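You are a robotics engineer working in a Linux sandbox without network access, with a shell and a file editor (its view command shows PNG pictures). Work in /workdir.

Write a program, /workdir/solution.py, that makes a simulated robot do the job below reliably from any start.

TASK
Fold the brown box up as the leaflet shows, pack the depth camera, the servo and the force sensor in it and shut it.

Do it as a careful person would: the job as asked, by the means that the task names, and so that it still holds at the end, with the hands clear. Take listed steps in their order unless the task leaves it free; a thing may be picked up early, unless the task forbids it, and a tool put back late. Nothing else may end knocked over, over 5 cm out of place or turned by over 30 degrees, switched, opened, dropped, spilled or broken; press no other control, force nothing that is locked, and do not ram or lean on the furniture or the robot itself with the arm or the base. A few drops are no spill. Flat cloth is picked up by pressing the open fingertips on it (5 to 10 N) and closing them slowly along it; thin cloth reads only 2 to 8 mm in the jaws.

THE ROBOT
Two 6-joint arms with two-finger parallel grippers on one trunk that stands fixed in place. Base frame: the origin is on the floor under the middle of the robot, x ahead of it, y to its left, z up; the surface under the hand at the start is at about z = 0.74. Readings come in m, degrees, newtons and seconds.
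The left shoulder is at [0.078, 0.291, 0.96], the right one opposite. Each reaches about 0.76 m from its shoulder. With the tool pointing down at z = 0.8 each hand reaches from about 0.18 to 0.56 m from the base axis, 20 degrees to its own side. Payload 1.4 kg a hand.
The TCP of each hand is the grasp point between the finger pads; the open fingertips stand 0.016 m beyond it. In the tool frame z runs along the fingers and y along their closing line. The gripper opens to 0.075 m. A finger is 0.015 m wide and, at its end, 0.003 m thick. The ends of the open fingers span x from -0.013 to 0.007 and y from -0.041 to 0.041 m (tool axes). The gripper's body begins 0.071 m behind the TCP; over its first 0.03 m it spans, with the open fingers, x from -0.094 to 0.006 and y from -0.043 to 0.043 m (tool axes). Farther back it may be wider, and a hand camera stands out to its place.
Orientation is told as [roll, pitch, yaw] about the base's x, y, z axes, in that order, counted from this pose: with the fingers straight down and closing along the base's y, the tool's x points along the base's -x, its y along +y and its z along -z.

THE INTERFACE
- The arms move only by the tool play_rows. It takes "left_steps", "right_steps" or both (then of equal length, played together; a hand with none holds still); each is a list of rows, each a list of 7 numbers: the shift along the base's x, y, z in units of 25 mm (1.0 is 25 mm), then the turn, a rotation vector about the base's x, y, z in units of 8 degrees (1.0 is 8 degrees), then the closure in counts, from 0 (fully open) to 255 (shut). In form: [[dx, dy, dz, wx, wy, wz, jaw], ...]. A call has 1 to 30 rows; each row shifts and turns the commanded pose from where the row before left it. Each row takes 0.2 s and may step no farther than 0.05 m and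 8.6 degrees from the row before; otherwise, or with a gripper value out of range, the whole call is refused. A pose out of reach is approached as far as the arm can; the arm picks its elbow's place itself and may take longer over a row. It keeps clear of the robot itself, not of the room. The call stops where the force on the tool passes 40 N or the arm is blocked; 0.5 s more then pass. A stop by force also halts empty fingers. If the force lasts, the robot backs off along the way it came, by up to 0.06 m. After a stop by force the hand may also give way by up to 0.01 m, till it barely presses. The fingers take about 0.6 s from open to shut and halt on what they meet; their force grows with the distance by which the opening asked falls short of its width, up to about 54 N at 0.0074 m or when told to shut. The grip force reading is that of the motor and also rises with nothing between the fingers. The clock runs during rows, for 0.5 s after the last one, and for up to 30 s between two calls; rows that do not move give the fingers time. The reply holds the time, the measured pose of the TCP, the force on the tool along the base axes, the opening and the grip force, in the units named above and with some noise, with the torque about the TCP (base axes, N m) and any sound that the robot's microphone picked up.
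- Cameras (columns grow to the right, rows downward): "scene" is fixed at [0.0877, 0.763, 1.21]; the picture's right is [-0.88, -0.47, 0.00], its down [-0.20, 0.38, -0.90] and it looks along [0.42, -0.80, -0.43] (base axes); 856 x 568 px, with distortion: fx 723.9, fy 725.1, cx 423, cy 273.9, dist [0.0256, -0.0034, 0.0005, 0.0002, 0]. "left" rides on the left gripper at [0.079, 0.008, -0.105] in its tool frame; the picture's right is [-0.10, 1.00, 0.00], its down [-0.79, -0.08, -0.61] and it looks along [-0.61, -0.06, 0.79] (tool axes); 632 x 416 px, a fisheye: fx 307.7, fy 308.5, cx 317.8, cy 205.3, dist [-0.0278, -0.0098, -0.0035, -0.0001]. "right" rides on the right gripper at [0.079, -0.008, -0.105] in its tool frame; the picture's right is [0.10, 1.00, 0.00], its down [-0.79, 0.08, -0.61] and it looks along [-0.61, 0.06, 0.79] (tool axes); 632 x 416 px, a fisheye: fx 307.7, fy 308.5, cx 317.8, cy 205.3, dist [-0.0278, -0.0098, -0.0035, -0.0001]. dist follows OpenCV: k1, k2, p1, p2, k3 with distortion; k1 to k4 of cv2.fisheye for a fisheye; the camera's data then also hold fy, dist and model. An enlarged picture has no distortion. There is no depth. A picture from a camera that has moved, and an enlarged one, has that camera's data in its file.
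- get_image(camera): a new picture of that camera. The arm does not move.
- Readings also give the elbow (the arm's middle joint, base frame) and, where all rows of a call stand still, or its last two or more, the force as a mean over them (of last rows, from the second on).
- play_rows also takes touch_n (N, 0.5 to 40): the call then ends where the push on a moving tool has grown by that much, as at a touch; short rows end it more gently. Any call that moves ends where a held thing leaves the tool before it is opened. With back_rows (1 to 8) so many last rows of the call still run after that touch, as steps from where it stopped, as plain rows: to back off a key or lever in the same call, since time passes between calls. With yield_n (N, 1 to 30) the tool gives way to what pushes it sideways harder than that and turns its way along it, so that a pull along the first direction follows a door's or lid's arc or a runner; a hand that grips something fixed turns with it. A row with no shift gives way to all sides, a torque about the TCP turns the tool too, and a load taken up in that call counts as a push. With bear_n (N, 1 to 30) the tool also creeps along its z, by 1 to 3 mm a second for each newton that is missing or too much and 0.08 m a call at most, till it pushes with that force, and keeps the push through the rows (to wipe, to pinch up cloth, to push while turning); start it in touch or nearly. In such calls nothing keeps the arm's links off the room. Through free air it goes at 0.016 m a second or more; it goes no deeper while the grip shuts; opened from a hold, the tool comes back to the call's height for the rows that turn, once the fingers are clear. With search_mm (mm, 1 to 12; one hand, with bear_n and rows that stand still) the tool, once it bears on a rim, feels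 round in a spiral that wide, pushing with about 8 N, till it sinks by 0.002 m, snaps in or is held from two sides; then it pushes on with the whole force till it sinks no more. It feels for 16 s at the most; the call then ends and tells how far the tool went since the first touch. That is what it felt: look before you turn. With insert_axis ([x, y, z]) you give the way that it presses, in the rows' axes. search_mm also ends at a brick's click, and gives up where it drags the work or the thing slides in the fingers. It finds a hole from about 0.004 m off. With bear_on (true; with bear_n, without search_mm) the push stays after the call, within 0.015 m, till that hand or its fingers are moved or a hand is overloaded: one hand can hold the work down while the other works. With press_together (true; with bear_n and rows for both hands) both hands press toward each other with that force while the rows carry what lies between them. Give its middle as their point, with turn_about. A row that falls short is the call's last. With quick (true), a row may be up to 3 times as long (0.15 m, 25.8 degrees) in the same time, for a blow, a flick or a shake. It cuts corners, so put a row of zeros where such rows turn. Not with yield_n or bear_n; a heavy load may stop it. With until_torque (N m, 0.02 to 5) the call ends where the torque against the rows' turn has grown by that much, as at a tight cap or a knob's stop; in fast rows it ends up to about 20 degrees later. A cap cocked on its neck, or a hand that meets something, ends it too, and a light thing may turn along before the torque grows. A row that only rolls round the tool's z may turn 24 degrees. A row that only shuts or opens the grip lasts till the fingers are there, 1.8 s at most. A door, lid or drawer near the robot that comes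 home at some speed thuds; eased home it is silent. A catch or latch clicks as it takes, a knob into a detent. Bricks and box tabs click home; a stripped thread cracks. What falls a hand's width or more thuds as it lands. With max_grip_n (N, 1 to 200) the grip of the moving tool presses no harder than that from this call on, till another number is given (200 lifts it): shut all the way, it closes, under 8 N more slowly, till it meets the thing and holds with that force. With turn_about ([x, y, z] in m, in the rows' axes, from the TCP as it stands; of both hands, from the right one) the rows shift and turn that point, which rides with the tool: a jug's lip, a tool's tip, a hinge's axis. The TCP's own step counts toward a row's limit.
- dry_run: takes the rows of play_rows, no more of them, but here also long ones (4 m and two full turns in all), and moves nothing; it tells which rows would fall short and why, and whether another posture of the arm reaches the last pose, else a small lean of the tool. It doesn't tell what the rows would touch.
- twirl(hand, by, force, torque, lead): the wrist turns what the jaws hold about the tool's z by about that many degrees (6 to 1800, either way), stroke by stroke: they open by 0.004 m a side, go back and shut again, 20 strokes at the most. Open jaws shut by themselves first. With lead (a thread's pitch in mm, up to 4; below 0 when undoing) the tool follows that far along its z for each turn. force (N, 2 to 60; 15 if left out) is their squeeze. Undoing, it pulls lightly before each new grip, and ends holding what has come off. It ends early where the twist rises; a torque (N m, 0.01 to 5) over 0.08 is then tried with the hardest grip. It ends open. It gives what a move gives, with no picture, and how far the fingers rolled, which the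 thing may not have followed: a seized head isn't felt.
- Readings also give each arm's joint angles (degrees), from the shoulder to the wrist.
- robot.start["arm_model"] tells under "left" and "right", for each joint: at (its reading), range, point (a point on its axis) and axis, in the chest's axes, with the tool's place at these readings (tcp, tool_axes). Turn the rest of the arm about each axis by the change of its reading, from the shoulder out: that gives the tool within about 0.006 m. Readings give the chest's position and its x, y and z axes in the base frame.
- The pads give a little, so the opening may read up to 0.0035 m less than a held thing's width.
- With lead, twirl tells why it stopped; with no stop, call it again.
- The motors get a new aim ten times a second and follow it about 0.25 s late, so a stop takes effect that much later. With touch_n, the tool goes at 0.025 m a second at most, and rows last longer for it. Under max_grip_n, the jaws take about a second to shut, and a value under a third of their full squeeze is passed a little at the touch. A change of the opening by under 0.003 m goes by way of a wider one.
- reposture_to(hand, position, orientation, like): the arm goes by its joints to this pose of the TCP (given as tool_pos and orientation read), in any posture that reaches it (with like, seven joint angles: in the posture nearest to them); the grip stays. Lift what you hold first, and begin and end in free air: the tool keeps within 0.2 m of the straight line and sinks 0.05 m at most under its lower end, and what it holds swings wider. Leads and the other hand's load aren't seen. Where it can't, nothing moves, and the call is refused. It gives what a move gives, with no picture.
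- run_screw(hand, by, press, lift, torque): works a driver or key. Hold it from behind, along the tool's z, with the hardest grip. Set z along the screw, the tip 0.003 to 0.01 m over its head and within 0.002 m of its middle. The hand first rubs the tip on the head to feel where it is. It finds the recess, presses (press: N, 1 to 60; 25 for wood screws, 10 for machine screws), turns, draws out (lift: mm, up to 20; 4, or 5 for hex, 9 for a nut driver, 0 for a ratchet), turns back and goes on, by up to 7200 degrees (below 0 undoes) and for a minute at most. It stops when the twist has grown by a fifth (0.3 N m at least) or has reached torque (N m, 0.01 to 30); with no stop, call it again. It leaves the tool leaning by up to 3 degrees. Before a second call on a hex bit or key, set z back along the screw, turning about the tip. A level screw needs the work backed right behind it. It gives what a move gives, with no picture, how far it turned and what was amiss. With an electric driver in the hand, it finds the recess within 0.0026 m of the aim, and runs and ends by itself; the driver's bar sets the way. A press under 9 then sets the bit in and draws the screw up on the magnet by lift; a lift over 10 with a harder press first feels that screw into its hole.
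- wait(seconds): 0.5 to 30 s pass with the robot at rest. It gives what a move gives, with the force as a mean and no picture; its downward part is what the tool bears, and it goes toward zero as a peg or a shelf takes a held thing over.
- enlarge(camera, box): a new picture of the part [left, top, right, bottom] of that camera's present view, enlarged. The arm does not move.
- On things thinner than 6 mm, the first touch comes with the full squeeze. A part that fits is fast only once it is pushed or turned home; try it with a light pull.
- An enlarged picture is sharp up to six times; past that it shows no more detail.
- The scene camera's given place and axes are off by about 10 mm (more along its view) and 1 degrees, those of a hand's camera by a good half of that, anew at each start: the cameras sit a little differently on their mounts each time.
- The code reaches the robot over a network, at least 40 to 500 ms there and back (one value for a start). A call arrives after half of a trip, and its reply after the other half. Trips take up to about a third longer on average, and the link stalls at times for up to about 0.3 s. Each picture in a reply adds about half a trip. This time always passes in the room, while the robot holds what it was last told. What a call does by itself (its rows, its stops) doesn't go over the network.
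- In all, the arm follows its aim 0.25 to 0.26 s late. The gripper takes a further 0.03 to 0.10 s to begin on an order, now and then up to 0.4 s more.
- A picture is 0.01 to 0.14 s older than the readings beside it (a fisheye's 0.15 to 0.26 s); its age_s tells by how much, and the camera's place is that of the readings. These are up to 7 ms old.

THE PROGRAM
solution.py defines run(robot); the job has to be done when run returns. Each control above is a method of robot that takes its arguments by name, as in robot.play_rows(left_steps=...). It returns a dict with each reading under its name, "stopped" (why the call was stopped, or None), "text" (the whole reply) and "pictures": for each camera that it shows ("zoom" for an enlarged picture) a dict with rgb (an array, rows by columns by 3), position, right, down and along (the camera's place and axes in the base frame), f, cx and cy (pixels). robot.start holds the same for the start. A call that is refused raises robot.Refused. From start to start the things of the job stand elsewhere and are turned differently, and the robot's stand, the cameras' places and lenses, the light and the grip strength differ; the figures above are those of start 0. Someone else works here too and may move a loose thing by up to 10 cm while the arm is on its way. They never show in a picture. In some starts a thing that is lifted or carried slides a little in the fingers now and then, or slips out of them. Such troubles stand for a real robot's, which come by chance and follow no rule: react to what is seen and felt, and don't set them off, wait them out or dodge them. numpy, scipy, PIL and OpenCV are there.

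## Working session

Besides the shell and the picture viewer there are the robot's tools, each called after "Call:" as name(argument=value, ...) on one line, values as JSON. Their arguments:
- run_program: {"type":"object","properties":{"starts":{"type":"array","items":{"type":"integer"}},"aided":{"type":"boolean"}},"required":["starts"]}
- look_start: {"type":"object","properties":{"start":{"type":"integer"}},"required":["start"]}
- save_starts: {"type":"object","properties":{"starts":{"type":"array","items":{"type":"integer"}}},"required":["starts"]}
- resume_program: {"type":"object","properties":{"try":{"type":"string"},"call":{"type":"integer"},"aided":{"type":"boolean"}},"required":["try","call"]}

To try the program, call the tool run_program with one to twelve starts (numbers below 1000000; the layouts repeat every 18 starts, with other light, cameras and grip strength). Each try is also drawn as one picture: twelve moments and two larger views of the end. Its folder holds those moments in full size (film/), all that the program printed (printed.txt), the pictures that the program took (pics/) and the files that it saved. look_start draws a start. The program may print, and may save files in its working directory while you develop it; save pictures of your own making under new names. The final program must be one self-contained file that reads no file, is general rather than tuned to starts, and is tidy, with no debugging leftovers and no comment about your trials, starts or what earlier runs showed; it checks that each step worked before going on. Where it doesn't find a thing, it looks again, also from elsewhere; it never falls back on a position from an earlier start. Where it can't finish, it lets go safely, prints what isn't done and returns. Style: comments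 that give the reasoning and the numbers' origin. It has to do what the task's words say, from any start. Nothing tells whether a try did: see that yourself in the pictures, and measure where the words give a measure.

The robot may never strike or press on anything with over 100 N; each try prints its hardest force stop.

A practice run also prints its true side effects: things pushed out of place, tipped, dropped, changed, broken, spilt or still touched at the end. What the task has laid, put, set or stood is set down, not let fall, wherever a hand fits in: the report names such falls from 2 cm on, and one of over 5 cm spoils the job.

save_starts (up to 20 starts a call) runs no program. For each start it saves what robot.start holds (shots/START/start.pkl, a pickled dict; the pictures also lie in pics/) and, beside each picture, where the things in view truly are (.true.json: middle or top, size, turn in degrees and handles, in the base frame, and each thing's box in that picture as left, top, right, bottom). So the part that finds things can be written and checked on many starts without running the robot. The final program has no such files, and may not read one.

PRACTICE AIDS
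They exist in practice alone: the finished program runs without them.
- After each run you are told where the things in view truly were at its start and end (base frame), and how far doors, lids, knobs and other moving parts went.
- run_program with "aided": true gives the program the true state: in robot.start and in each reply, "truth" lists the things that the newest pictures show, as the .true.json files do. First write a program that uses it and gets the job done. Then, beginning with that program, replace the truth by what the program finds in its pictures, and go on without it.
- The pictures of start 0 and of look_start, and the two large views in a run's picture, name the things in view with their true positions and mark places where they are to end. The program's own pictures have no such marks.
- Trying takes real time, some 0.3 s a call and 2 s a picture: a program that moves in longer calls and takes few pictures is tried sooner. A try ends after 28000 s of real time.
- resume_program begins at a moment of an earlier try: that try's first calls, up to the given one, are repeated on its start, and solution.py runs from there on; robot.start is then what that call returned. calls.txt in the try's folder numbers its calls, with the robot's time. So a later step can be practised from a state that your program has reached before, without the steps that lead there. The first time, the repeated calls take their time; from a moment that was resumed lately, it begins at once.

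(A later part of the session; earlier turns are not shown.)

```bash
cd /workdir; cat src/g_work.py src/b_box.py
```

```text
# ---------------------------------------------------------------- getting about
class Worker(Rig):
    """The robot, with what it knows of the table: it looks, and takes its hands to their work."""

    def __init__(self, robot, start):
        super().__init__(robot, start)
        self.casts = {}
        self.leaflet, self.edge = np.zeros((0, 3)), None
        self.things = {}               # name: x, y, yaw as last seen

    @property
    def box(self):
        return self.tracker.shape()

    def angle(self, name):
        return self.box.angle[PANELS[name].index]

    def bent(self, name):
        """A panel's angle; the inner wall's is counted from the front wall, and the lid's from the base."""
        return self.angle(name) + (name == 'inner') * self.angle('top') + (name == 'lid') * self.angle('back')

    def other(self, arm):
        return self.arms[1 - arm.eye]

    def other_balls(self, arm, extra=0.0):
        middles, radii = arm_balls(self.other(arm), self.other(arm).q)
        return middles, radii + extra

    def on_table(self, points):
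        """How far (mm) points lie behind the table's edge."""
        return (points[..., :2] @ self.edge[0] - self.edge[1]) / MM

    # ---- looking

    def view(self, arm):
        self.rest()
        alone = arm.gap > OPEN - 3 and self.parked(self.other(arm))
        return View(arm.eye, self.picture(arm), arm.q, self.casts[arm.eye], alone * self.tracker.unhidden[arm.eye])

    def tour(self, poses, middle=(0, 0)):
        """Pictures from poses (x, y, z, yaw, lean) of the left hand and the mirrored ones of the right."""
        shots = []
        for x, y, z, yaw, lean in poses:
            aims = [Aim([middle[0] + x, middle[1] + y * arm.side, z],
                        turn(X, -lean * arm.side) @ turn(Z, yaw * arm.side) @ DOWN, OPEN) for arm in self.arms]
            self.play({arm: joint_line([arm.q, loose_joints(arm, aim)], OPEN) for arm, aim in zip(self.arms, aims)})
            self.wait(0.7)
            shots += [(arm.eye, self.picture(arm), arm.q) for arm in self.arms]
        return shots

    def overview(self):
        """Views of the whole table from high above it."""
        shots = self.tour([(0.32, 0.24, 1.02, 0, 0), (0.34, 0.27, 1.0, 80, 0), (0.4, 0.24, 1.0, -45, 0),
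                           (0.4, 0.18, 0.98, -90, 0)])
        for eye in (0, 1):
            self.casts.setdefault(eye, tint([shot[1] for shot in shots[eye::2]]))
        return [View(*shot, self.casts[shot[0]]) for shot in shots]

    def locate_box(self, views):
        tracker = self.tracker
        place = Map(tracker, views, cell=6 * MM).find_box(tracker.x[tracker.BOX], 180 if self.edge is None else 60)
        if place is None:
            raise Trouble('the box is not to be seen')
        tracker.x[tracker.PLACE] = place
        tracker.loosen()

    def survey(self):
        """Finds all that is on the table. The flat blank serves as a target to calibrate the arms on."""
        views = self.overview()
        self.locate_box(views)
        middle = np.clip(self.box.point('base', [0, 55, 0])[:2], [0.38, -0.1], [0.48, 0.1])
        low = [(-0.03, 0.15, 0.9, -90, 20), (-0.06, 0.13, 0.84, -10, 30), (-0.05, 0.19, 0.86, 70, 0), (-0.06, 0.2, 0.95, 0, 0)]
        views += [View(*shot, self.casts[shot[0]]) for shot in self.tour(low, middle)]
        for eye in (0, 1):
            self.tracker.see_fingers(views[eye::2])
        if sum(self.tracker.follow(view) for view in views) < len(views) / 2:
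            raise Trouble('the blank does not look as it should')
        table = Map(self.tracker, views)
        self.leaflet, self.edge = table.find_leaflet(), table.find_edge()
        self.note_things(table)

    def note_things(self, table):
        table.allowed = self.on_table(table.places) > 10
        places = {name: table.find_thing(name) for name in THINGS}
        self.things = {name: place for name, place in places.items() if place is not None}

    def doubt(self, spread):
        """The creases that have been worked on may be off by so many degrees."""
        for name in list(PANELS)[1:]:
            # The narrow top is too small to be told from the inner wall that hangs on it.
            if (self.angle(name) > 5 or self.tracker.spread(name) > 3) and name not in ('top', *self.tracker.fixed):
                self.tracker.guess(name, self.angle(name), max(spread, self.tracker.spread(name)))

    def look_round(self):
        """Finds the box and the things anew, after something was not as expected."""
        self.park(*self.arms)
        views = self.overview()
        self.locate_box(views)
        self.doubt(25)
        if self.angle('back') > 5:
            self.tracker.sweep(views, 'back', 'lid')
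            self.locate_box(views)
            self.tracker.sweep(views, 'back', 'lid')
            self.tracker.guess('back', self.angle('back'), 6)
            self.tracker.guess('lid', self.angle('lid'), 6)
        if not self.tracker.follow(*views[::-1]):
            raise Trouble('the box does not look as it should')
        self.note_things(Map(self.tracker, views))

    def look(self, arm, guesses=(), views=()):
        """Brings the box up to date from where a hand is, or from views that it has just taken.
        guesses: (crease, its likely angle, give or take)."""
        for guess in guesses:
            self.tracker.guess(*guess)
        self.tracker.loosen()
        views = views or [self.view(arm)]
        if not self.tracker.follow(*views):
            self.doubt(9)
            if not self.tracker.follow(*views):
                raise Trouble('the box is not as it was expected')

    # ---- finding room

    def obstacles(self, touched=()):
        """Points on all that stands up from the table, but for what is to be touched."""
        box = box_points(self.box, touched)
        things = [thing_points(name, place) for name, place in self.things.items() if name not in touched]
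        return np.vstack([box[box[:, 2] > TABLE + 8 * MM], self.leaflet, *things])

    def clearance(self, arm, q, gap, points, balls):
        """The least room (mm) that a posture leaves to points, to balls, to the table and to the trunk."""
        p, R = arm.pose(q)
        own = arm_balls(arm, q)
        return min(hand_distance(p, R, gap, points).min(initial=99), apart((own[0][5:], own[1][5:]), (points, 0)) + 10,
                   (hand_corners(p, R, gap)[:, 2].min() - TABLE) / MM - CARD, apart(own, balls) - 3,
                   2 * (off_trunk(*arm.chain.forward(q)[:2]) - self.shy))

    @staticmethod
    def postures(arm, aims):
        """Joint angles for the aims, or None if a joint would come within 2 degrees of its limit."""
        postures = [home_joints(arm, aims[0])]
        for aim in aims:
            postures.append(arm.joints(aim, postures[-1]))
            if arm.chain.ease(postures[-1]) < 2 or arm.chain.margin(postures[-1] + arm.strain(postures[-1], aim)) < 1:
                return None
        return postures[1:]

    def choose(self, plan, options, touched=(), busy=NO_BALLS):
        """The best of options (cost, arm, settings) for plan(box, *settings), which gives aims.
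        Joints near their limits and less than 10 mm of room add to the cost."""
        box, points, best = self.box, self.obstacles(touched), (40, None)
        for cost, arm, settings in sorted(options, key=lambda option: option[0]):
            if cost >= best[0]:
                break
            aims = plan(box, *settings)
            aims = aims[:-1:len(aims) // 8 + 1] + aims[-1:]
            postures = self.postures(arm, aims)
            if postures:
                margin = min(map(arm.chain.ease, postures))
                room = min(self.clearance(arm, q, aim.gap, points, busy) for q, aim in zip(postures, aims))
                cost += 0.6 * max(0, 12 - margin) + 1.5 * max(0, 10 - room)
                if cost < best[0]:
                    best = cost, Action(arm, plan, settings, postures)
                    self.rated = cost, margin, room
        if best[1] is None:
            raise OutOfReach('no posture reaches the work')
        return best[1]

    def route(self, arm, aim):
        """The shortest of a few ways to an aim that keeps clear of everything."""
        here, goal = Aim(*arm.pose(), aim.gap), loose_joints(arm, aim)
        points, balls = self.obstacles(), self.other_balls(arm)
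        stops = [[]]
        for height in (0.83, 0.88, 0.97):
            ups = [loose_joints(arm, end.moved(Z * max(0, height - end.p[2]) * part), q)
                   for end, q, part in ((here, arm.q, 0.5), (here, arm.q, 1), (aim, goal, 1), (aim, goal, 0.5))]
            aside = loose_joints(arm, self.parking(arm))
            stops += [ups, ups[:2] + [np.r_[aside[:5], q[5]] for q in (arm.q, goal)] + ups[2:]]

        def room(q):
            return min(self.clearance(arm, q, aim.gap, points, balls), (arm.pose(q)[0][2] - TIP - TABLE) / MM)

        def cost(way):
            # Near the box the steps are short, so that no thin wall fits between two of them.
            postures = [arm.q]
            for q, _ in way:
                low = min(arm.pose(end)[0][2] for end in (postures[-1], q)) < points[:, 2].max(initial=TABLE) + 0.04
                postures += list(np.linspace(postures[-1], q, 5 if low else 2)[1:])
            return len(way) + 8 * max(0, enough - min(map(room, postures[1:])))

        enough, best = min(10, room(arm.q) - 1, room(goal) - 1), (np.inf, None)
        for way in sorted((joint_line([arm.q, *between, goal], aim.gap) for between in stops), key=len):
            if len(way) < best[0]:
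                best = min(best, (cost(way), way), key=lambda rated: rated[0])
        return best[1]

    def travel(self, arm, aim):
        self.ease_off(arm)
        arm.lead = np.zeros(6)
        for _ in range(3):
            through = self.play({arm: self.route(arm, aim)})
            if self.struck:
                break
            # Rows are steps from the robot's command, which can't be read. In free air it is where the hand is.
            self.rest()
            if through and norm(arm.read_p - arm.told_p) < 0.014 and norm(rotvec(arm.read_R @ arm.told_R.T)) < 0.07:
                return
            arm.resync()
        raise Trouble(f'the {arm.name} arm was held up on its way')

    def ease_off(self, arm):
        """Takes a pressing hand off the box without dragging it, and up over its walls."""
        if arm.pressing:
            arm.pressing, arm.spots = False, None
            here = Aim(*arm.pose(), arm.told_gap)
            self.play({arm: [(arm.q, here.gap), (loose_joints(arm, here.moved(Z * max(0.03, TABLE + 0.06 - here.at[2])), arm.q), here.gap)]}, step=15)

    @staticmethod
    def parking(arm):
        return Aim([0.25, 0.42 * arm.side, 0.98], DOWN, OPEN)

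    def parked(self, arm):
        return norm(arm.pose()[0] - self.parking(arm).p) < 0.04

    def park(self, *arms):
        for arm in arms:
            if not self.parked(arm):
                self.travel(arm, self.parking(arm).slack(arm.told_gap))

    def begin(self, action):
        """Takes the hand to the action's first aim, looks at the box from there, and gives the aims
        for the box as seen: what is left of the arm's errors is the same in the look and in the work."""
        arm = action.arm
        for _ in range(2):
            first = action.aims(self.box)[0]
            self.travel(arm, first)
            self.look(arm)
            aims = action.aims(self.box)
            if norm(aims[0].p - first.p) < 0.015:
                self.settle(arm, aims[0])
                return aims
        raise Trouble('the box was moved')

    def alone(self, plan, options, touched=()):
        """Chooses and begins an action that needs only one hand."""
        action = self.choose(plan, options, touched)
        self.park(self.other(action.arm))
        return action, self.begin(action)

    def hold_down(self, action, spots, press):
        """The other hand pins the box to the table at one of spots, out of the action's way."""
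        arm, busy = self.other(action.arm), action.balls()
        if arm.pressing and arm.spots == spots and apart(arm_balls(arm, arm.q), busy) > 15:
            return
        self.park(action.arm)

        def plan(box, spot, yaw, lean):
            at = box.point(spot[0], [*spot[1:], CARD])
            aim = tip_aim(at, leaning(arm, at, yaw, lean), 0, force=-press * Z)
            return [aim.slack().moved(Z * 0.05), aim]

        options = [(0.1 * lean + 0.01 * abs(yaw) + rank, arm, (spot, yaw, lean))
                   for rank, spot in enumerate(spots) if self.on_table(self.box.point(spot[0], [*spot[1:], 0])) > 10
                   for yaw in (0, 45, -45, 90, -90) for lean in (0, 15, 25)]
        aim = self.begin(self.choose(plan, options, [spot[0] for spot in spots], (busy[0], busy[1] + 0.008)))[1]
        self.bear(arm, aim)
        arm.pressing, arm.spots = True, spots


# ---------------------------------------------------------------- the blank
# Measured in mm on pictures of the flat blank. u runs across the box, v from its front
# wall to its lid, and the origin is on the table under the middle of the base.
CARD = 3.0


def mirrored(half):
    return half + [(-u, v) for u, v in reversed(half)]


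def blank_panels():
    """name: (parent, a point of the crease, the way out from the crease, outline)."""
    panels = {
        'base': (None, (0, 0), (0, 1), mirrored([(91.6, -69.1), (91.6, 69.1)])),
        'front': ('base', (0, -69.1), (0, -1), mirrored([(92.6, -114.1), (92.6, -69.1)])),
        'top': ('front', (0, -114.1), (0, -1), mirrored([(88.6, -120.8), (88.6, -114.1)])),
        'inner': ('top', (0, -120.8), (0, -1), mirrored(
            [(33, -163.6), (34.5, -166.7), (65.5, -166.7), (67, -163.6), (85.5, -163.6), (88.6, -120.8)])),
        'back': ('base', (0, 69.1), (0, 1), mirrored([(91.3, 69.1), (91.3, 114.1)])),
        'lid': ('back', (0, 114.1), (0, 1), mirrored([(87.0, 114.1), (87.0, 242.1)])),
        'flap': ('lid', (0, 242.1), (0, 1), mirrored([(82, 242.1), (70.5, 278.8)])),
    }
    paired = {
        'side': ('base', (91.6, 0), (1, 0), [(91.6, -66.5), (136.6, -66.5), (136.6, 66.5), (91.6, 66.5)]),
        'front ear': ('side', (114.5, -65.7), (0, -1),
                      [(94.5, -124.3), (124.4, -124.3), (134.4, -104.4), (134.4, -65.7), (94.5, -65.7)]),
        'back ear': ('side', (114.5, 65.7), (0, 1),
                     [(94.5, 65.7), (134.4, 65.7), (134.4, 98.4), (124.4, 118.3), (94.5, 118.3)]),
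        'wing': ('lid', (87.0, 190), (1, 0),
                 [(87.0, 121), (94, 122.5), (101.8, 127.3), (109.4, 135.6), (117, 147.7),
                  (123.8, 161.6), (123.8, 221.3), (87.0, 235.5)]),
    }
    for name, (parent, at, out, outline) in paired.items():
        for s in (1, -1):
            panels[name, s] = ((parent, s) if parent in paired else parent, (s * at[0], at[1]),
                               (s * out[0], out[1]), [(s * u, v) for u, v in outline[::s]])
    return panels


class Panel:
    """A stiff piece of the blank, in m and in the flat blank's axes."""

    def __init__(self, index, parent, at, out, outline):
        self.index, self.parent = index, parent
        self.at = np.array([*at, CARD / 2]) * MM
        self.out = np.array([*out, 0.0])
        self.axis = cross(self.out, Z)             # folding turns about this axis
        self.outline = np.array(outline) * MM       # anticlockwise
        self.length = ((self.outline - self.at[:2]) @ self.out[:2]).max() / MM
        self.line = [index] + (parent.line if parent else [])


PANELS = {}
for _name, (_parent, *_rest) in blank_panels().items():
    PANELS[_name] = Panel(len(PANELS), PANELS.get(_parent), *_rest)
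SLOT = [(32, -64.9), (32, -60), (68.5, -60), (68.5, -64.9)]


def blank_edges(step=4 * MM):
    """Points along all cuts and creases: place, way out of the panel, panel, and whether it is a cut."""
    rows = []
    loops = [(panel, panel.outline) for panel in PANELS.values()]
    loops += [(PANELS['base'], np.array([(s * u, v) for u, v in SLOT[::s]]) * MM) for s in (1, -1)]
    for panel, loop in loops:
        for a, b in zip(loop, np.roll(loop, -1, 0)):
            count, out = int(norm(b - a) / step), unit([b[1] - a[1], a[0] - b[0]])
            for k in range(count if count > 1 else 0):
                at = a + (b - a) * (k + 0.5) / count
                beside = [other for other in PANELS.values() if inside(other.outline, at + 0.3 * MM * out)]
                if not any(other.parent is panel for other in beside):
                    rows.append([*at, CARD / 2 * MM, *out, 0, panel.index, panel.parent not in beside])
    rows = np.array(rows)
    return rows[:, :3], rows[:, 3:6], rows[:, 6].astype(int), rows[:, 7] > 0


def blank_rims(step=20 * MM):
    """The panels' outlines in pieces short enough to be drawn straight in a fisheye's picture."""
    rows = np.array([[*at, CARD / 2 * MM, panel.index] for panel in PANELS.values()
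                     for a, b in zip(panel.outline, np.roll(panel.outline, -1, 0))
                     for at in np.linspace(a, b, int(norm(b - a) / step) + 1, endpoint=False)])
    return rows[:, :3], rows[:, 3].astype(int)


EDGE_AT, EDGE_OUT, EDGE_PANEL, EDGE_CUT = blank_edges()
EDGE_PARENT = np.array([(panel.parent or panel).index for panel in PANELS.values()])[EDGE_PANEL]
RIM_AT, RIM_PANEL = blank_rims()
HANGS_ON = np.array([[k in panel.line for k in range(1, len(PANELS))] for panel in PANELS.values()])


class Shape:
    """The box in one state: x, y, lift, two tilts, yaw, then each crease's angle (radians)."""

    def __init__(self, state):
        self.state = state
        self.angle = np.degrees(np.r_[0, state[6:]])
        R, t = [rot([state[3], state[4], 0]) @ rot(Z * state[5])], [state[:3] + Z * TABLE]
        for panel in list(PANELS.values())[1:]:
            k = panel.parent.index
            R.append(R[k] @ rot(panel.axis * state[5 + panel.index]))
            t.append(t[k] + (R[k] - R[-1]) @ panel.at)
        self.R, self.t = np.array(R), np.array(t)

    def point(self, name, flat):
        """Where a panel's point, given in mm on the flat blank, now is."""
        k = PANELS[name].index
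        return np.asarray(flat, float) * MM @ self.R[k].T + self.t[k]

    def local(self, point, name='base'):
        k = PANELS[name].index
        return (point - self.t[k]) @ self.R[k] / MM

    def twists(self):
        panels = list(PANELS.values())[1:]
        axes = np.array([self.R[p.index] @ p.axis for p in panels])
        points = np.array([self.R[p.index] @ p.at + self.t[p.index] for p in panels])
        return np.hstack([shifts(np.eye(3)), spins(np.eye(3), self.t[0]), spins(axes, points)])

    def hides(self, eye, points, own):
        """Which points (on the panels own) lie behind another panel."""
        hidden = np.zeros(len(points), bool)
        for panel in PANELS.values():
            k = panel.index
            e, p = (eye - self.t[k]) @ self.R[k], (points - self.t[k]) @ self.R[k]
            for level in (0.2 * MM, (CARD - 0.2) * MM):
                part = (level - e[2]) / (p[:, 2] - e[2] + 1e-12)
                test = np.flatnonzero((part > 0) & (part < 1) & (own != k) & ~hidden)
                hidden[test] = inside(panel.outline, e[:2] + part[test, None] * (p[test] - e)[:, :2])
        return hidden

    def edges(self, eye):
        """The edge points as an eye sees them: the rim of the face that it sees, the far rim
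        of the cut (the same where the cut is turned away), the way out, the way along, and
        whether it is an edge at all: a crease is round and shows only as a skyline."""
        R = self.R[EDGE_PANEL]
        mid = np.einsum('nij,nj->ni', R, EDGE_AT) + self.t[EDGE_PANEL]
        out, up = np.einsum('nij,nj->ni', R, EDGE_OUT), R[:, :, 2]
        along = cross(up, out)
        across = unit(cross(along, eye - mid))
        across *= np.sign(dot(across, out))[:, None]
        skyline = dot(across, np.einsum('nij,nj->ni', self.R[EDGE_PARENT], EDGE_OUT)) < 0
        face = np.where(EDGE_CUT[:, None], np.sign(dot(eye - mid, up))[:, None] * up, across) * CARD / 2 * MM
        shows = EDGE_CUT & (dot(eye - mid, out) > 0)
        return mid + face, np.where(shows[:, None], mid - face, mid + face), out, along, EDGE_CUT | skyline
```

```bash
cd /workdir; cat src/a_geom.py src/c_track.py
```

```text
from contextlib import suppress

import cv2
import numpy as np
from scipy.spatial.transform import Rotation

TABLE = 0.74                      # height of the table top, as the task gives it
MM = 0.001
X, Y, Z = np.eye(3)
DOWN = np.diag([-1.0, 1.0, -1.0])  # the tool's axes at orientation [0, 0, 0]
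TIP = 0.016                       # the fingertips stand this far beyond the TCP
OPEN = 75.0                       # widest opening, mm
JAW_STIFFNESS = 54 / 7.4          # N for each mm that the opening asked falls short


def rot(vec):
    """Rotation matrix of a rotation vector in radians."""
    return cv2.Rodrigues(np.asarray(vec, float))[0]


def turn(axis, degrees):
    return rot(np.asarray(axis, float) * np.radians(degrees))


def rotvec(matrix):
    return Rotation.from_matrix(matrix).as_rotvec()


def norm(vec):
    return np.linalg.norm(vec, axis=-1)


def unit(vec):
    vec = np.asarray(vec, float)
    return vec / (norm(vec)[..., None] + 1e-12)


def dot(a, b):
    return (a * b).sum(-1)


def cross(a, b):
    """np.cross without its overhead, which would dominate the kinematics."""
    a, b = np.asarray(a), np.asarray(b)
    return a[..., [1, 2, 0]] * b[..., [2, 0, 1]] - a[..., [2, 0, 1]] * b[..., [1, 2, 0]]


def spins(axes, points):
    """Twists (6 x n: velocity of the origin, then spin) of turns about axes through points."""
    return np.hstack([cross(points, axes), axes]).T


def shifts(ways):
    """Twists (6 x n) of shifts along ways."""
    return np.hstack([ways, np.zeros_like(ways)]).T


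def inside(polygon, points):
    """Which 2-D points lie in the polygon (even-odd rule)."""
    a, b = polygon, np.roll(polygon, -1, 0)
    x, y = points[..., 0, None], points[..., 1, None]
    at = a[:, 0] + (y - a[:, 1]) * (b[:, 0] - a[:, 0]) / (b[:, 1] - a[:, 1] + 1e-15)
    return (((a[:, 1] > y) != (b[:, 1] > y)) & (x < at)).sum(-1) % 2 == 1


def sample(image, pixels):
    """Bilinear values of an image at pixels (..., 2)."""
    if len(pixels) == 0:
        return np.zeros(pixels.shape[:-1] + image.shape[2:])
    flat = np.float32(pixels).reshape(len(pixels), -1, 2)
    out = cv2.remap(image, flat, None, cv2.INTER_LINEAR, borderMode=cv2.BORDER_CONSTANT)
    return out.reshape(pixels.shape[:-1] + image.shape[2:])


class Lens:
    """Maps between a camera's own axes and its pixels."""

    def __init__(self, picture):
        self.f = np.array([picture['f'], picture.get('fy', picture['f'])])
        self.c = np.array([picture['cx'], picture['cy']])
        self.fisheye = picture.get('model') == 'fisheye'
        dist = list(picture.get('dist', [0] * 5))
        # The tangential terms of the scene camera are below a tenth of a pixel.
        self.k = dist[:4] if self.fisheye else [dist[0], dist[1], dist[4], 0]

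    def stretch(self, r):
        k, s = self.k, r * r
        return 1 + s * (k[0] + s * (k[1] + s * (k[2] + s * k[3])))

    def pixels(self, points):
        side = norm(points[..., :2]) + 1e-12
        angle = np.minimum(np.arctan2(side, points[..., 2]), 1.4 if self.fisheye else 1.0)
        r = angle if self.fisheye else np.tan(angle)
        return self.c + self.f * points[..., :2] * (r * self.stretch(r) / side)[..., None]

    def rays(self, pixels):
        off = (pixels - self.c) / self.f
        seen = r = np.minimum(norm(off), 1.15)
        for _ in range(8):
            r = seen / self.stretch(r)
        angle = (r if self.fisheye else np.arctan(r))[..., None]
        return np.concatenate([unit(off) * np.sin(angle), np.cos(angle)], -1)


class Chain:
    """An arm's kinematics from robot.start['arm_model'], and a model of their errors.

    The errors are 6 joint offsets, 6 of the arm's foot, the sag of 5 joints for each metre
    of the gripper's lever, and 6 of the camera's mount. USUAL and SPREAD are their size for
    this make of arm; their values are found anew from pictures of the blank.
    """

    JOINTS = [0, 1, 3, 4, 5, 6]    # the third of the seven readings is no joint
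    USUAL = np.r_[0, 0.003, 0.003, 0, 0, 0, 0, 0, -0.002, 0.002, -0.015, 0, 0.019, 0.008, 0.04, 0.03, 0.01, [0] * 6]
    SPREAD = np.r_[0.014, 0.006, 0.006, [0.035] * 3, 0.01, 0.002, 0.003, 0.003, 0.004, 0.003,
                   0.006, 0.008, 0.02, 0.025, 0.02, [0.006] * 3, [0.009] * 3]

    def __init__(self, model, chest):
        self.at = np.radians(model['at'])[self.JOINTS]
        self.range = np.radians(model['range'])[self.JOINTS]
        self.point = np.array(model['point'])[self.JOINTS] + chest
        self.axis = unit(np.array(model['axis'])[self.JOINTS])
        self.tcp = np.array(model['tcp']) + chest
        self.axes = Rotation.from_matrix(np.array(model['tool_axes']).T).as_matrix()

    def forward(self, q):
        """TCP, tool axes, joint axes and joint points as the readings would tell them."""
        R, t, axes, points = np.eye(3), np.zeros(3), [], []
        for axis, point, angle in zip(self.axis, self.point, q - self.at):
            axes.append(R @ axis)
            points.append(R @ point + t)
            R = R @ rot(axis * angle)
            t = points[-1] - R @ point
        return R @ self.tcp + t, R @ self.axes, np.array(axes), np.array(points)

    @staticmethod
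    def levers(p, R, axes, points):
        """The lever of the gripper's weight about each joint."""
        return cross(p + R @ [-0.035, 0, -0.1] - points, axes)[:, 2]

    def true(self, q, err):
        """The same as forward, with the errors put in."""
        sag = self.levers(*self.forward(q)) * np.r_[0, err[12:17]]
        p, R, axes, points = self.forward(q + err[:6] + sag)
        foot = rot(err[9:12])
        return points[0] + foot @ (p - points[0]) + err[6:9], foot @ R, axes, points

    def solve(self, p, R, q, err=None):
        """Joint angles near q for a pose: a read one, or with err a true one. None if there are none."""
        weight = np.array([1, 1, 1, 0.2, 0.2, 0.2])
        for _ in range(40):
            p1, R1, axes, points = self.forward(q) if err is None else self.true(q, err)
            miss = np.r_[p - p1, cv2.Rodrigues(R @ R1.T)[0][:, 0]] * weight
            if np.abs(miss).max() < 2e-5:
                return q
            J = np.hstack([cross(axes, p1 - points), axes]).T * weight[:, None]
            step = np.linalg.solve(J.T @ J + 1e-5 * np.eye(6), J.T @ miss)
            q = q + step * min(1, 0.4 / np.abs(step).max())
        return None

    def margin(self, q):
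        """Degrees left to the nearest joint limit."""
        if q is None:
            return -90.0
        return np.degrees(min((q - self.range[:, 0]).min(), (self.range[:, 1] - q).min()))

    def ease(self, q):
        """The same, but a nearly straight elbow counts as a limit too: there the arm neither
        follows its command nor reckons its force well."""
        return self.margin(q) if q is None else min(self.margin(q), (np.degrees(q[2]) - 35) / 2)


# ---------------------------------------------------------------- seeing
APEXES = np.array([[4.7, -39.8, 16], [4.7, 39.8, 16]]) * MM    # the open fingers' corners, tool axes


def tint(pictures):
    """A camera's colour cast. The white table is the bluest large thing that it sees."""
    rgb = np.float32([picture['rgb'][::4, ::4] for picture in pictures]).reshape(-1, 3)
    rgb = rgb[rgb.max(1) < 245]
    white = np.median(rgb[rgb[:, 2] >= np.percentile(rgb[:, 2], 85)], 0)
    return white / white.mean()


def brownness(rgb):
    """Card gives about 0.2 in any light, the table and the fingers about 0."""
    return (rgb[..., 0] - rgb[..., 2]) / (rgb.sum(-1) + 20)


def square(size):
    return np.ones((size, size), np.uint8)


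class View:
    """A picture of a hand's camera, with the arm's joints at that time. clear: where no hand can be."""

    def __init__(self, eye, picture, q, cast, clear=0):
        self.eye, self.q, self.lens = eye, q, Lens(picture)
        self.rgb = rgb = cv2.GaussianBlur(np.float32(picture['rgb']), (0, 0), 0.6) / np.float32(cast)
        soft = cv2.GaussianBlur(rgb, (0, 0), 1.0)
        card = (brownness(soft) > 0.1) & (soft[..., 1] > 0.55 * soft[..., 0]) & (soft[..., 0] > 20)
        level = max(np.percentile(np.r_[0, soft[..., 0][card]], 70), 0.6 * np.percentile(soft, 95))
        # Hands hide what lies behind them, so nothing is concluded where the picture is dark grey.
        dark = np.uint8(~card & (soft.max(2) < 0.56 * level))
        dark = cv2.dilate(cv2.morphologyEx(dark, cv2.MORPH_OPEN, square(5)), square(7), borderValue=1)
        parts = cv2.connectedComponents(np.uint8(1 - dark * (1 - clear)))[1]
        # A patch amid the dark that holds no card may be a gleam on the hand.
        self.free = np.float32((parts > 0) & (np.bincount(parts.ravel(), card.ravel() + 0.005) > 30)[parts])
        self.card = (2 * np.float32(card) - 1) * self.free      # 1 card, -1 something else, 0 hidden


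def edge_scores(view, at, normal, band, offsets, cut):
    """How well each edge's picture, shifted along its normal by each offset, is explained
    by: card, then a dark cut of band pixels, then anything else."""
    if len(at) == 0:
        return np.zeros((0, len(offsets)))
    blur = max(1.0, 0.8 * (offsets[1] - offsets[0]))
    s = -3 * blur + np.linspace(0, 1, 12) * (band[:, None] + 6 * blur)
    card = 0.5 - 0.5 * np.tanh(0.85 * s / blur)
    beyond = 0.5 + 0.5 * np.tanh(0.85 * (s - band[:, None]) / blur)
    model = card + np.where(cut, 0.4, 1.0)[:, None] * (1 - card - beyond)
    basis = np.linalg.qr(np.stack([model, beyond], -1))[0]
    along = s[:, None, :, None] + offsets[None, :, None, None]
    pixels = at[:, None, None] + normal[:, None, None] * along
    seen = sample(view.rgb, pixels).astype(float)
    mean = seen.mean(2)
    gain = ((basis.transpose(0, 2, 1)[:, None] @ seen) ** 2).sum((2, 3)) / 12 - (mean ** 2).sum(-1)
    is_card = np.clip((brownness(seen[:, :, :2].mean(2)) - 0.06) / 0.05, 0, 1)
    return np.sqrt(np.maximum(gain, 0)) / (norm(mean) + 30) * is_card * sample(view.free, pixels[:, :, 8])


def finger_apex(bright, near):
    """The pixel of a fingertip, in the brightest of many pictures: only the hand stays dark."""
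    left, top, zoom = int(near[0]) - 45, int(near[1]) - 40, 4
    patch = cv2.resize(bright[top:top + 100, left:left + 90], None, fx=zoom, fy=zoom)
    level = (np.percentile(patch[-20 * zoom:], 10) + np.median(patch[:50 * zoom])) / 2
    labels = cv2.connectedComponents(np.uint8(patch < level))[1]
    rows, cols = np.nonzero(labels == np.bincount(labels[-1], minlength=2)[1:].argmax() + 1)
    tip = np.array([cols[rows < rows.min() + 3 * zoom].mean(), rows.min()])
    return (tip + 0.5) / zoom - 0.5 + [left, top]


class Tracker:
    """One iterated Kalman filter for both arms' errors and the box's state."""

    ARM = len(Chain.SPREAD)
    BOX = slice(2 * ARM, 2 * ARM + 5 + len(PANELS))
    PLACE = BOX.start + np.array([0, 1, 5])
    JITTER = np.r_[[0.5 * MM] * 3, [0.002] * 3]     # what the error model leaves unexplained

    def __init__(self, chains, mounts):
        self.chains, self.mounts, self.unhidden, self.fixed = chains, mounts, {}, {}
        self.x = np.r_[Chain.USUAL, Chain.USUAL, np.zeros(11 + len(PANELS))]
        self.cov = np.diag(np.r_[Chain.SPREAD, Chain.SPREAD, [1e-4] * (5 + len(PANELS)), self.JITTER] ** 2)

    def arm_slice(self, eye):
        return slice(eye * self.ARM, (eye + 1) * self.ARM)

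    def errors(self, eye):
        return self.x[self.arm_slice(eye)]

    def shape(self):
        return Shape(self.x[self.BOX].copy())

    def reset(self, index, value, spread):
        self.x[index] = value
        self.cov[index, :] = self.cov[:, index] = 0
        self.cov[index, index] = np.square(spread)

    def crease(self, name):
        return self.BOX.start + 5 + PANELS[name].index

    def spread(self, name):
        """How unsure a crease's angle is, in degrees."""
        return np.degrees(np.sqrt(self.cov[self.crease(name), self.crease(name)]))

    def guess(self, name, angle, spread):
        self.reset(self.crease(name), np.radians(angle), np.radians(spread))

    def loosen(self):
        """Since the last look the box may have been moved, and its bent creases may have crept."""
        self.reset(self.PLACE, self.x[self.PLACE], [0.02, 0.02, 0.1])
        creases = np.arange(self.BOX.start + 6, self.BOX.stop)
        self.cov[creases, creases] += (0.02 * (np.abs(self.x[creases]) > 0.02)) ** 2
        self.fix(self.fixed)

    def fix(self, angles):
        """From now on these creases can't move."""
        self.fixed = angles
        for name, angle in angles.items():
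            self.guess(name, angle, 0.5)

    def camera(self, view, x=None):
        """The camera's true place and axes, and its twist for each entry of the state."""
        x = self.x if x is None else x
        err, chain = x[self.arm_slice(view.eye)], self.chains[view.eye]
        p, R, axes, points = chain.true(view.q, err)
        at, facing = self.mounts[view.eye]
        R = rot(x[-3:]) @ R
        place = p + x[-6:-3] + R @ (at + err[17:20])
        twists = np.zeros((6, len(x)))
        twists[:, self.arm_slice(view.eye)] = np.hstack([
            spins(axes, points), shifts(np.eye(3)), spins(np.eye(3), points[0]),
            (spins(axes, points) * chain.levers(p, R, axes, points))[:, 1:], shifts(R.T), spins(R.T, place)])
        twists[:, -6:] = np.hstack([shifts(np.eye(3)), spins(np.eye(3), p)])
        return place, R @ rot(err[20:23]) @ facing, twists

    def correct(self, H, miss, noise):
        """A plain Kalman step for measurements that differ by miss from what was expected."""
        gain = self.cov @ H.T @ np.linalg.inv(H @ self.cov @ H.T + np.eye(len(miss)) * noise ** 2)
        self.x += gain @ miss
        self.cov -= gain @ H @ self.cov
        self.cov = (self.cov + self.cov.T) / 2

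    def see_fingers(self, views):
        """Ties a camera to its hand by where its views show the open fingertips."""
        eye, lens, bright = views[0].eye, views[0].lens, np.max([view.rgb.max(2) for view in views], 0)
        self.unhidden[eye] = np.float32(cv2.erode(np.uint8(bright > 0.55 * np.percentile(bright, 75)), square(9)))
        at, facing = self.mounts[eye]
        mount = np.arange(17, 23) + eye * self.ARM

        def apexes(err):
            return lens.pixels((APEXES - at - err[:3]) @ rot(err[3:]) @ facing).ravel()

        now = apexes(self.x[mount])
        H = np.zeros((4, len(self.x)))
        H[:, mount] = np.array([apexes(self.x[mount] + 1e-5 * way) - now for way in np.eye(6)]).T / 1e-5
        self.correct(H, np.r_[finger_apex(bright, now[:2]), finger_apex(bright, now[2:])] - now, 0.7)

    @staticmethod
    def silhouette(view, state):
        place, axes = view.camera
        shape, drawn = Shape(state), np.zeros(view.card.shape, np.uint8)
        points = np.einsum('nij,nj->ni', shape.R[RIM_PANEL], RIM_AT) + shape.t[RIM_PANEL]
        pixels = np.int32(view.lens.pixels((points - place) @ axes) * 4)
        for loop in np.split(pixels, np.flatnonzero(np.diff(RIM_PANEL)) + 1):
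            cv2.fillPoly(drawn, [loop], 1, shift=2)
        return drawn

    def overlap(self, view, state):
        """How well the box's silhouette in a state covers the card in the view, in pixels."""
        drawn = self.silhouette(view, state)
        return cv2.mean(view.card, drawn)[0] * cv2.countNonZero(drawn)

    def slide(self, view, x, first):
        """Moves the box over the table, in steps from first down, till its silhouette fits."""
        x = x.copy()
        view.camera = self.camera(view, x)[:2]
        state, best = x[self.BOX], self.overlap(view, x[self.BOX])
        way = Shape(state).R[0][:2, 0]
        # Shifts, and turns about the front wall, the base and the lid.
        moves = np.array([[1, 0, 0], [0, 1, 0], [0.7, 0.7, 0], [0.7, -0.7, 0]] + [[*way * k, 6] for k in (-0.7, 0, 1)])
        while first > 1.5 * MM:
            tries = np.tile(state, (2 * len(moves), 1))
            tries[:, [0, 1, 5]] += np.vstack([moves, -moves]) * first
            scores = [self.overlap(view, tried) for tried in tries]
            if max(scores) > best + 30:
                state[:], best = tries[np.argmax(scores)], max(scores)
            else:
                first /= 2
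        return x

    def sweep(self, views, first, second):
        """Sets two creases, of which one hangs on the other, to where the silhouette fits best."""
        creases, x, rated = [self.crease(first), self.crease(second)], self.x.copy(), []
        for view in views:
            view.camera = self.camera(view)[:2]
        for x[creases] in np.radians(np.mgrid[0:91:10, 0:101:10].reshape(2, -1).T):
            rated.append((sum(self.overlap(view, x[self.BOX]) for view in views), *x[creases]))
        self.x[creases] = max(rated)[1:]

    def expect(self, view, x, panels=None):
        """The edges that the view should show in state x, and how they move with the state."""
        place, axes, twists = self.camera(view, x)
        shape = Shape(x[self.BOX])
        rim, far, out, along, use = shape.edges(place)

        def pixels(points):
            return view.lens.pixels((points - place) @ axes)

        use &= sample(view.free, pixels(rim)) > 0.99
        keep = np.flatnonzero(use if panels is None else use & panels[EDGE_PANEL])
        nearer = rim[keep] + np.where(EDGE_CUT[keep, None], -out[keep], 4 * unit(place - rim[keep])) * MM
        keep = keep[~shape.hides(place, nearer, EDGE_PANEL[keep])]
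        rim, far, out, along = rim[keep], far[keep], out[keep], along[keep]
        at = pixels(rim)
        slope = np.stack([pixels(rim + 1e-5 * way) - at for way in np.eye(3)], -1) / 1e-5
        normal = unit(np.einsum('nij,nj->ni', slope, along))[:, ::-1] * [1, -1]
        pull = np.einsum('ni,nij->nj', normal, slope)
        sign = np.sign((pull * out).sum(1))[:, None]
        normal, pull = normal * sign, pull * sign
        band = np.abs(dot(pull, far - rim))
        # A panel seen edge-on shows only its cut: then whichever side has card counts as its face.
        beyond = at + normal * band[:, None]
        swap = ((dot(out, unit(cross(cross(along, place - rim), along))) > 0.98)
                & (sample(view.card, beyond + 3 * normal) > sample(view.card, at - 3 * normal)))[:, None]
        at, normal, pull = np.where(swap, beyond, at), np.where(swap, -normal, normal), np.where(swap, -pull, pull)
        wrench = np.hstack([pull, cross(rim, pull)])
        H = -wrench @ twists
        H[:, self.BOX] = wrench @ shape.twists() * np.c_[np.ones((len(keep), 6)), HANGS_ON[EDGE_PANEL[keep]]]
        return keep, at, normal, band, H

    def scan(self, view, x, name, angles, panels):
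        """How well a view bears out each of a crease's angles, going by the edges of some panels."""
        x, k, scores = x.copy(), self.crease(name), []
        view.camera = self.camera(view, x)[:2]
        for x[k] in angles:
            keep, at, normal, band, _ = self.expect(view, x, panels)
            edges = edge_scores(view, at, normal, band, np.arange(-1.5, 1.6, 1), EDGE_CUT[keep]).max(1)
            crowd = np.exp(-(norm(at[:, None] - at) / 6) ** 2).sum(1)
            scores.append(((np.clip(edges / 0.12, 0, 1.5) - 0.35) / crowd).sum() + self.overlap(view, x[self.BOX]) / 60)
        return np.array(scores)

    def fit(self, view, x, reach, panels=None):
        """Fits the state to the view's edges, sought within each reach (pixels) in turn.
        Gives the state, its covariance, the edges in view and which of them were found."""
        x, prior = x.copy(), np.linalg.inv(self.cov)
        for radius in reach:
            keep, at, normal, band, H = self.expect(view, x, panels)
            step = max(0.5, radius / 12)
            offsets = np.arange(-radius, radius + 0.01, step)
            score = edge_scores(view, at, normal, band, offsets, EDGE_CUT[keep])
            # Beyond an edge of the silhouette there should be no more card.
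            view.camera, beyond = self.camera(view, x)[:2], at + normal * (band[:, None] + 4)
            outer = sample(self.silhouette(view, x[self.BOX]), beyond) == 0
            farther = beyond[:, None, None] + normal[:, None, None] * (offsets[:, None] + [1, 5, 9])[..., None]
            score *= 1 - 0.7 * outer[:, None] * (sample(view.card, farther).max(2) > 0)
            best = np.clip((score * (1 - 0.4 * (offsets / radius) ** 2)).argmax(1), 1, len(offsets) - 2)
            low, top, high = (score[np.arange(len(keep)), best + k] for k in (-1, 0, 1))
            miss = offsets[best] + step * np.clip(0.5 * (high - low) / np.maximum(2 * top - low - high, 1e-6), -1, 1)
            trust = np.clip((top - 0.02) / 0.06, 0, 1)
            # Neighbouring points err alike, so each counts for less than its own noise would allow.
            noise, change = max(2.0, radius / 2), np.zeros(len(x))
            for scale in (4, 2, 1, 1, 1):
                left = miss - H @ change
                weight = trust / (1 + (left / (scale * max(0.8, radius / 6))) ** 2) ** 2 / noise ** 2
                info = prior + (H.T * weight) @ H
                change = np.linalg.solve(info, (H.T * weight) @ miss + prior @ (self.x - x))
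            x += change
        return x, np.linalg.inv(info), keep, (np.abs(left) < 1.5 + 0.3 * band) & (trust > 0.3), outer

    def follow(self, *views):
        """Updates the state from views of the box at rest. False, with nothing changed, if none bears it out."""
        def hanging(names):
            return HANGS_ON[:, [PANELS[name].index - 1 for name in names]].any(1)

        doubt = [name for name in list(PANELS)[1:] if self.spread(name) > 5]
        before, fits = (self.x.copy(), self.cov.copy()), [self.x] * len(views)
        for first in (16 * MM, 64 * MM):
            self.reset(np.arange(-6, 0), 0, self.JITTER)
            fits = [self.fit(view, self.slide(view, x, first), (14, 8, 5), ~hanging(doubt))[0] for view, x in zip(views, fits)]
            for done, name in enumerate(doubt, 1):
                k, spread = self.crease(name), np.radians(self.spread(name))
                angles = self.x[k] + np.arange(-3 * spread, 3 * spread, np.radians(2))
                angles, panels = angles[(angles > -0.4) & (angles < 2.2)], hanging([name]) & ~hanging(doubt[done:])
                scores = sum(self.scan(view, x, name, angles, panels) for view, x in zip(views, fits))
                for x in fits:
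                    x[k] = angles[np.argmax(scores - ((angles - self.x[k]) / spread) ** 2)]
                self.reset(k, x[k], np.radians(2.5))
            borne = False
            for view, x in zip(views, fits):
                self.reset(np.arange(-6, 0), 0, self.JITTER)
                x, cov, keep, found, outer = self.fit(view, x, (8, 5, 3, 3))
                view.last = x, keep, found, outer
                if found[outer].sum() > max(40, 0.7 * outer.sum()):
                    self.x, self.cov, borne = x, cov, True
            if borne:
                return True
            self.x, self.cov = before[0].copy(), before[1].copy()
        return False
```

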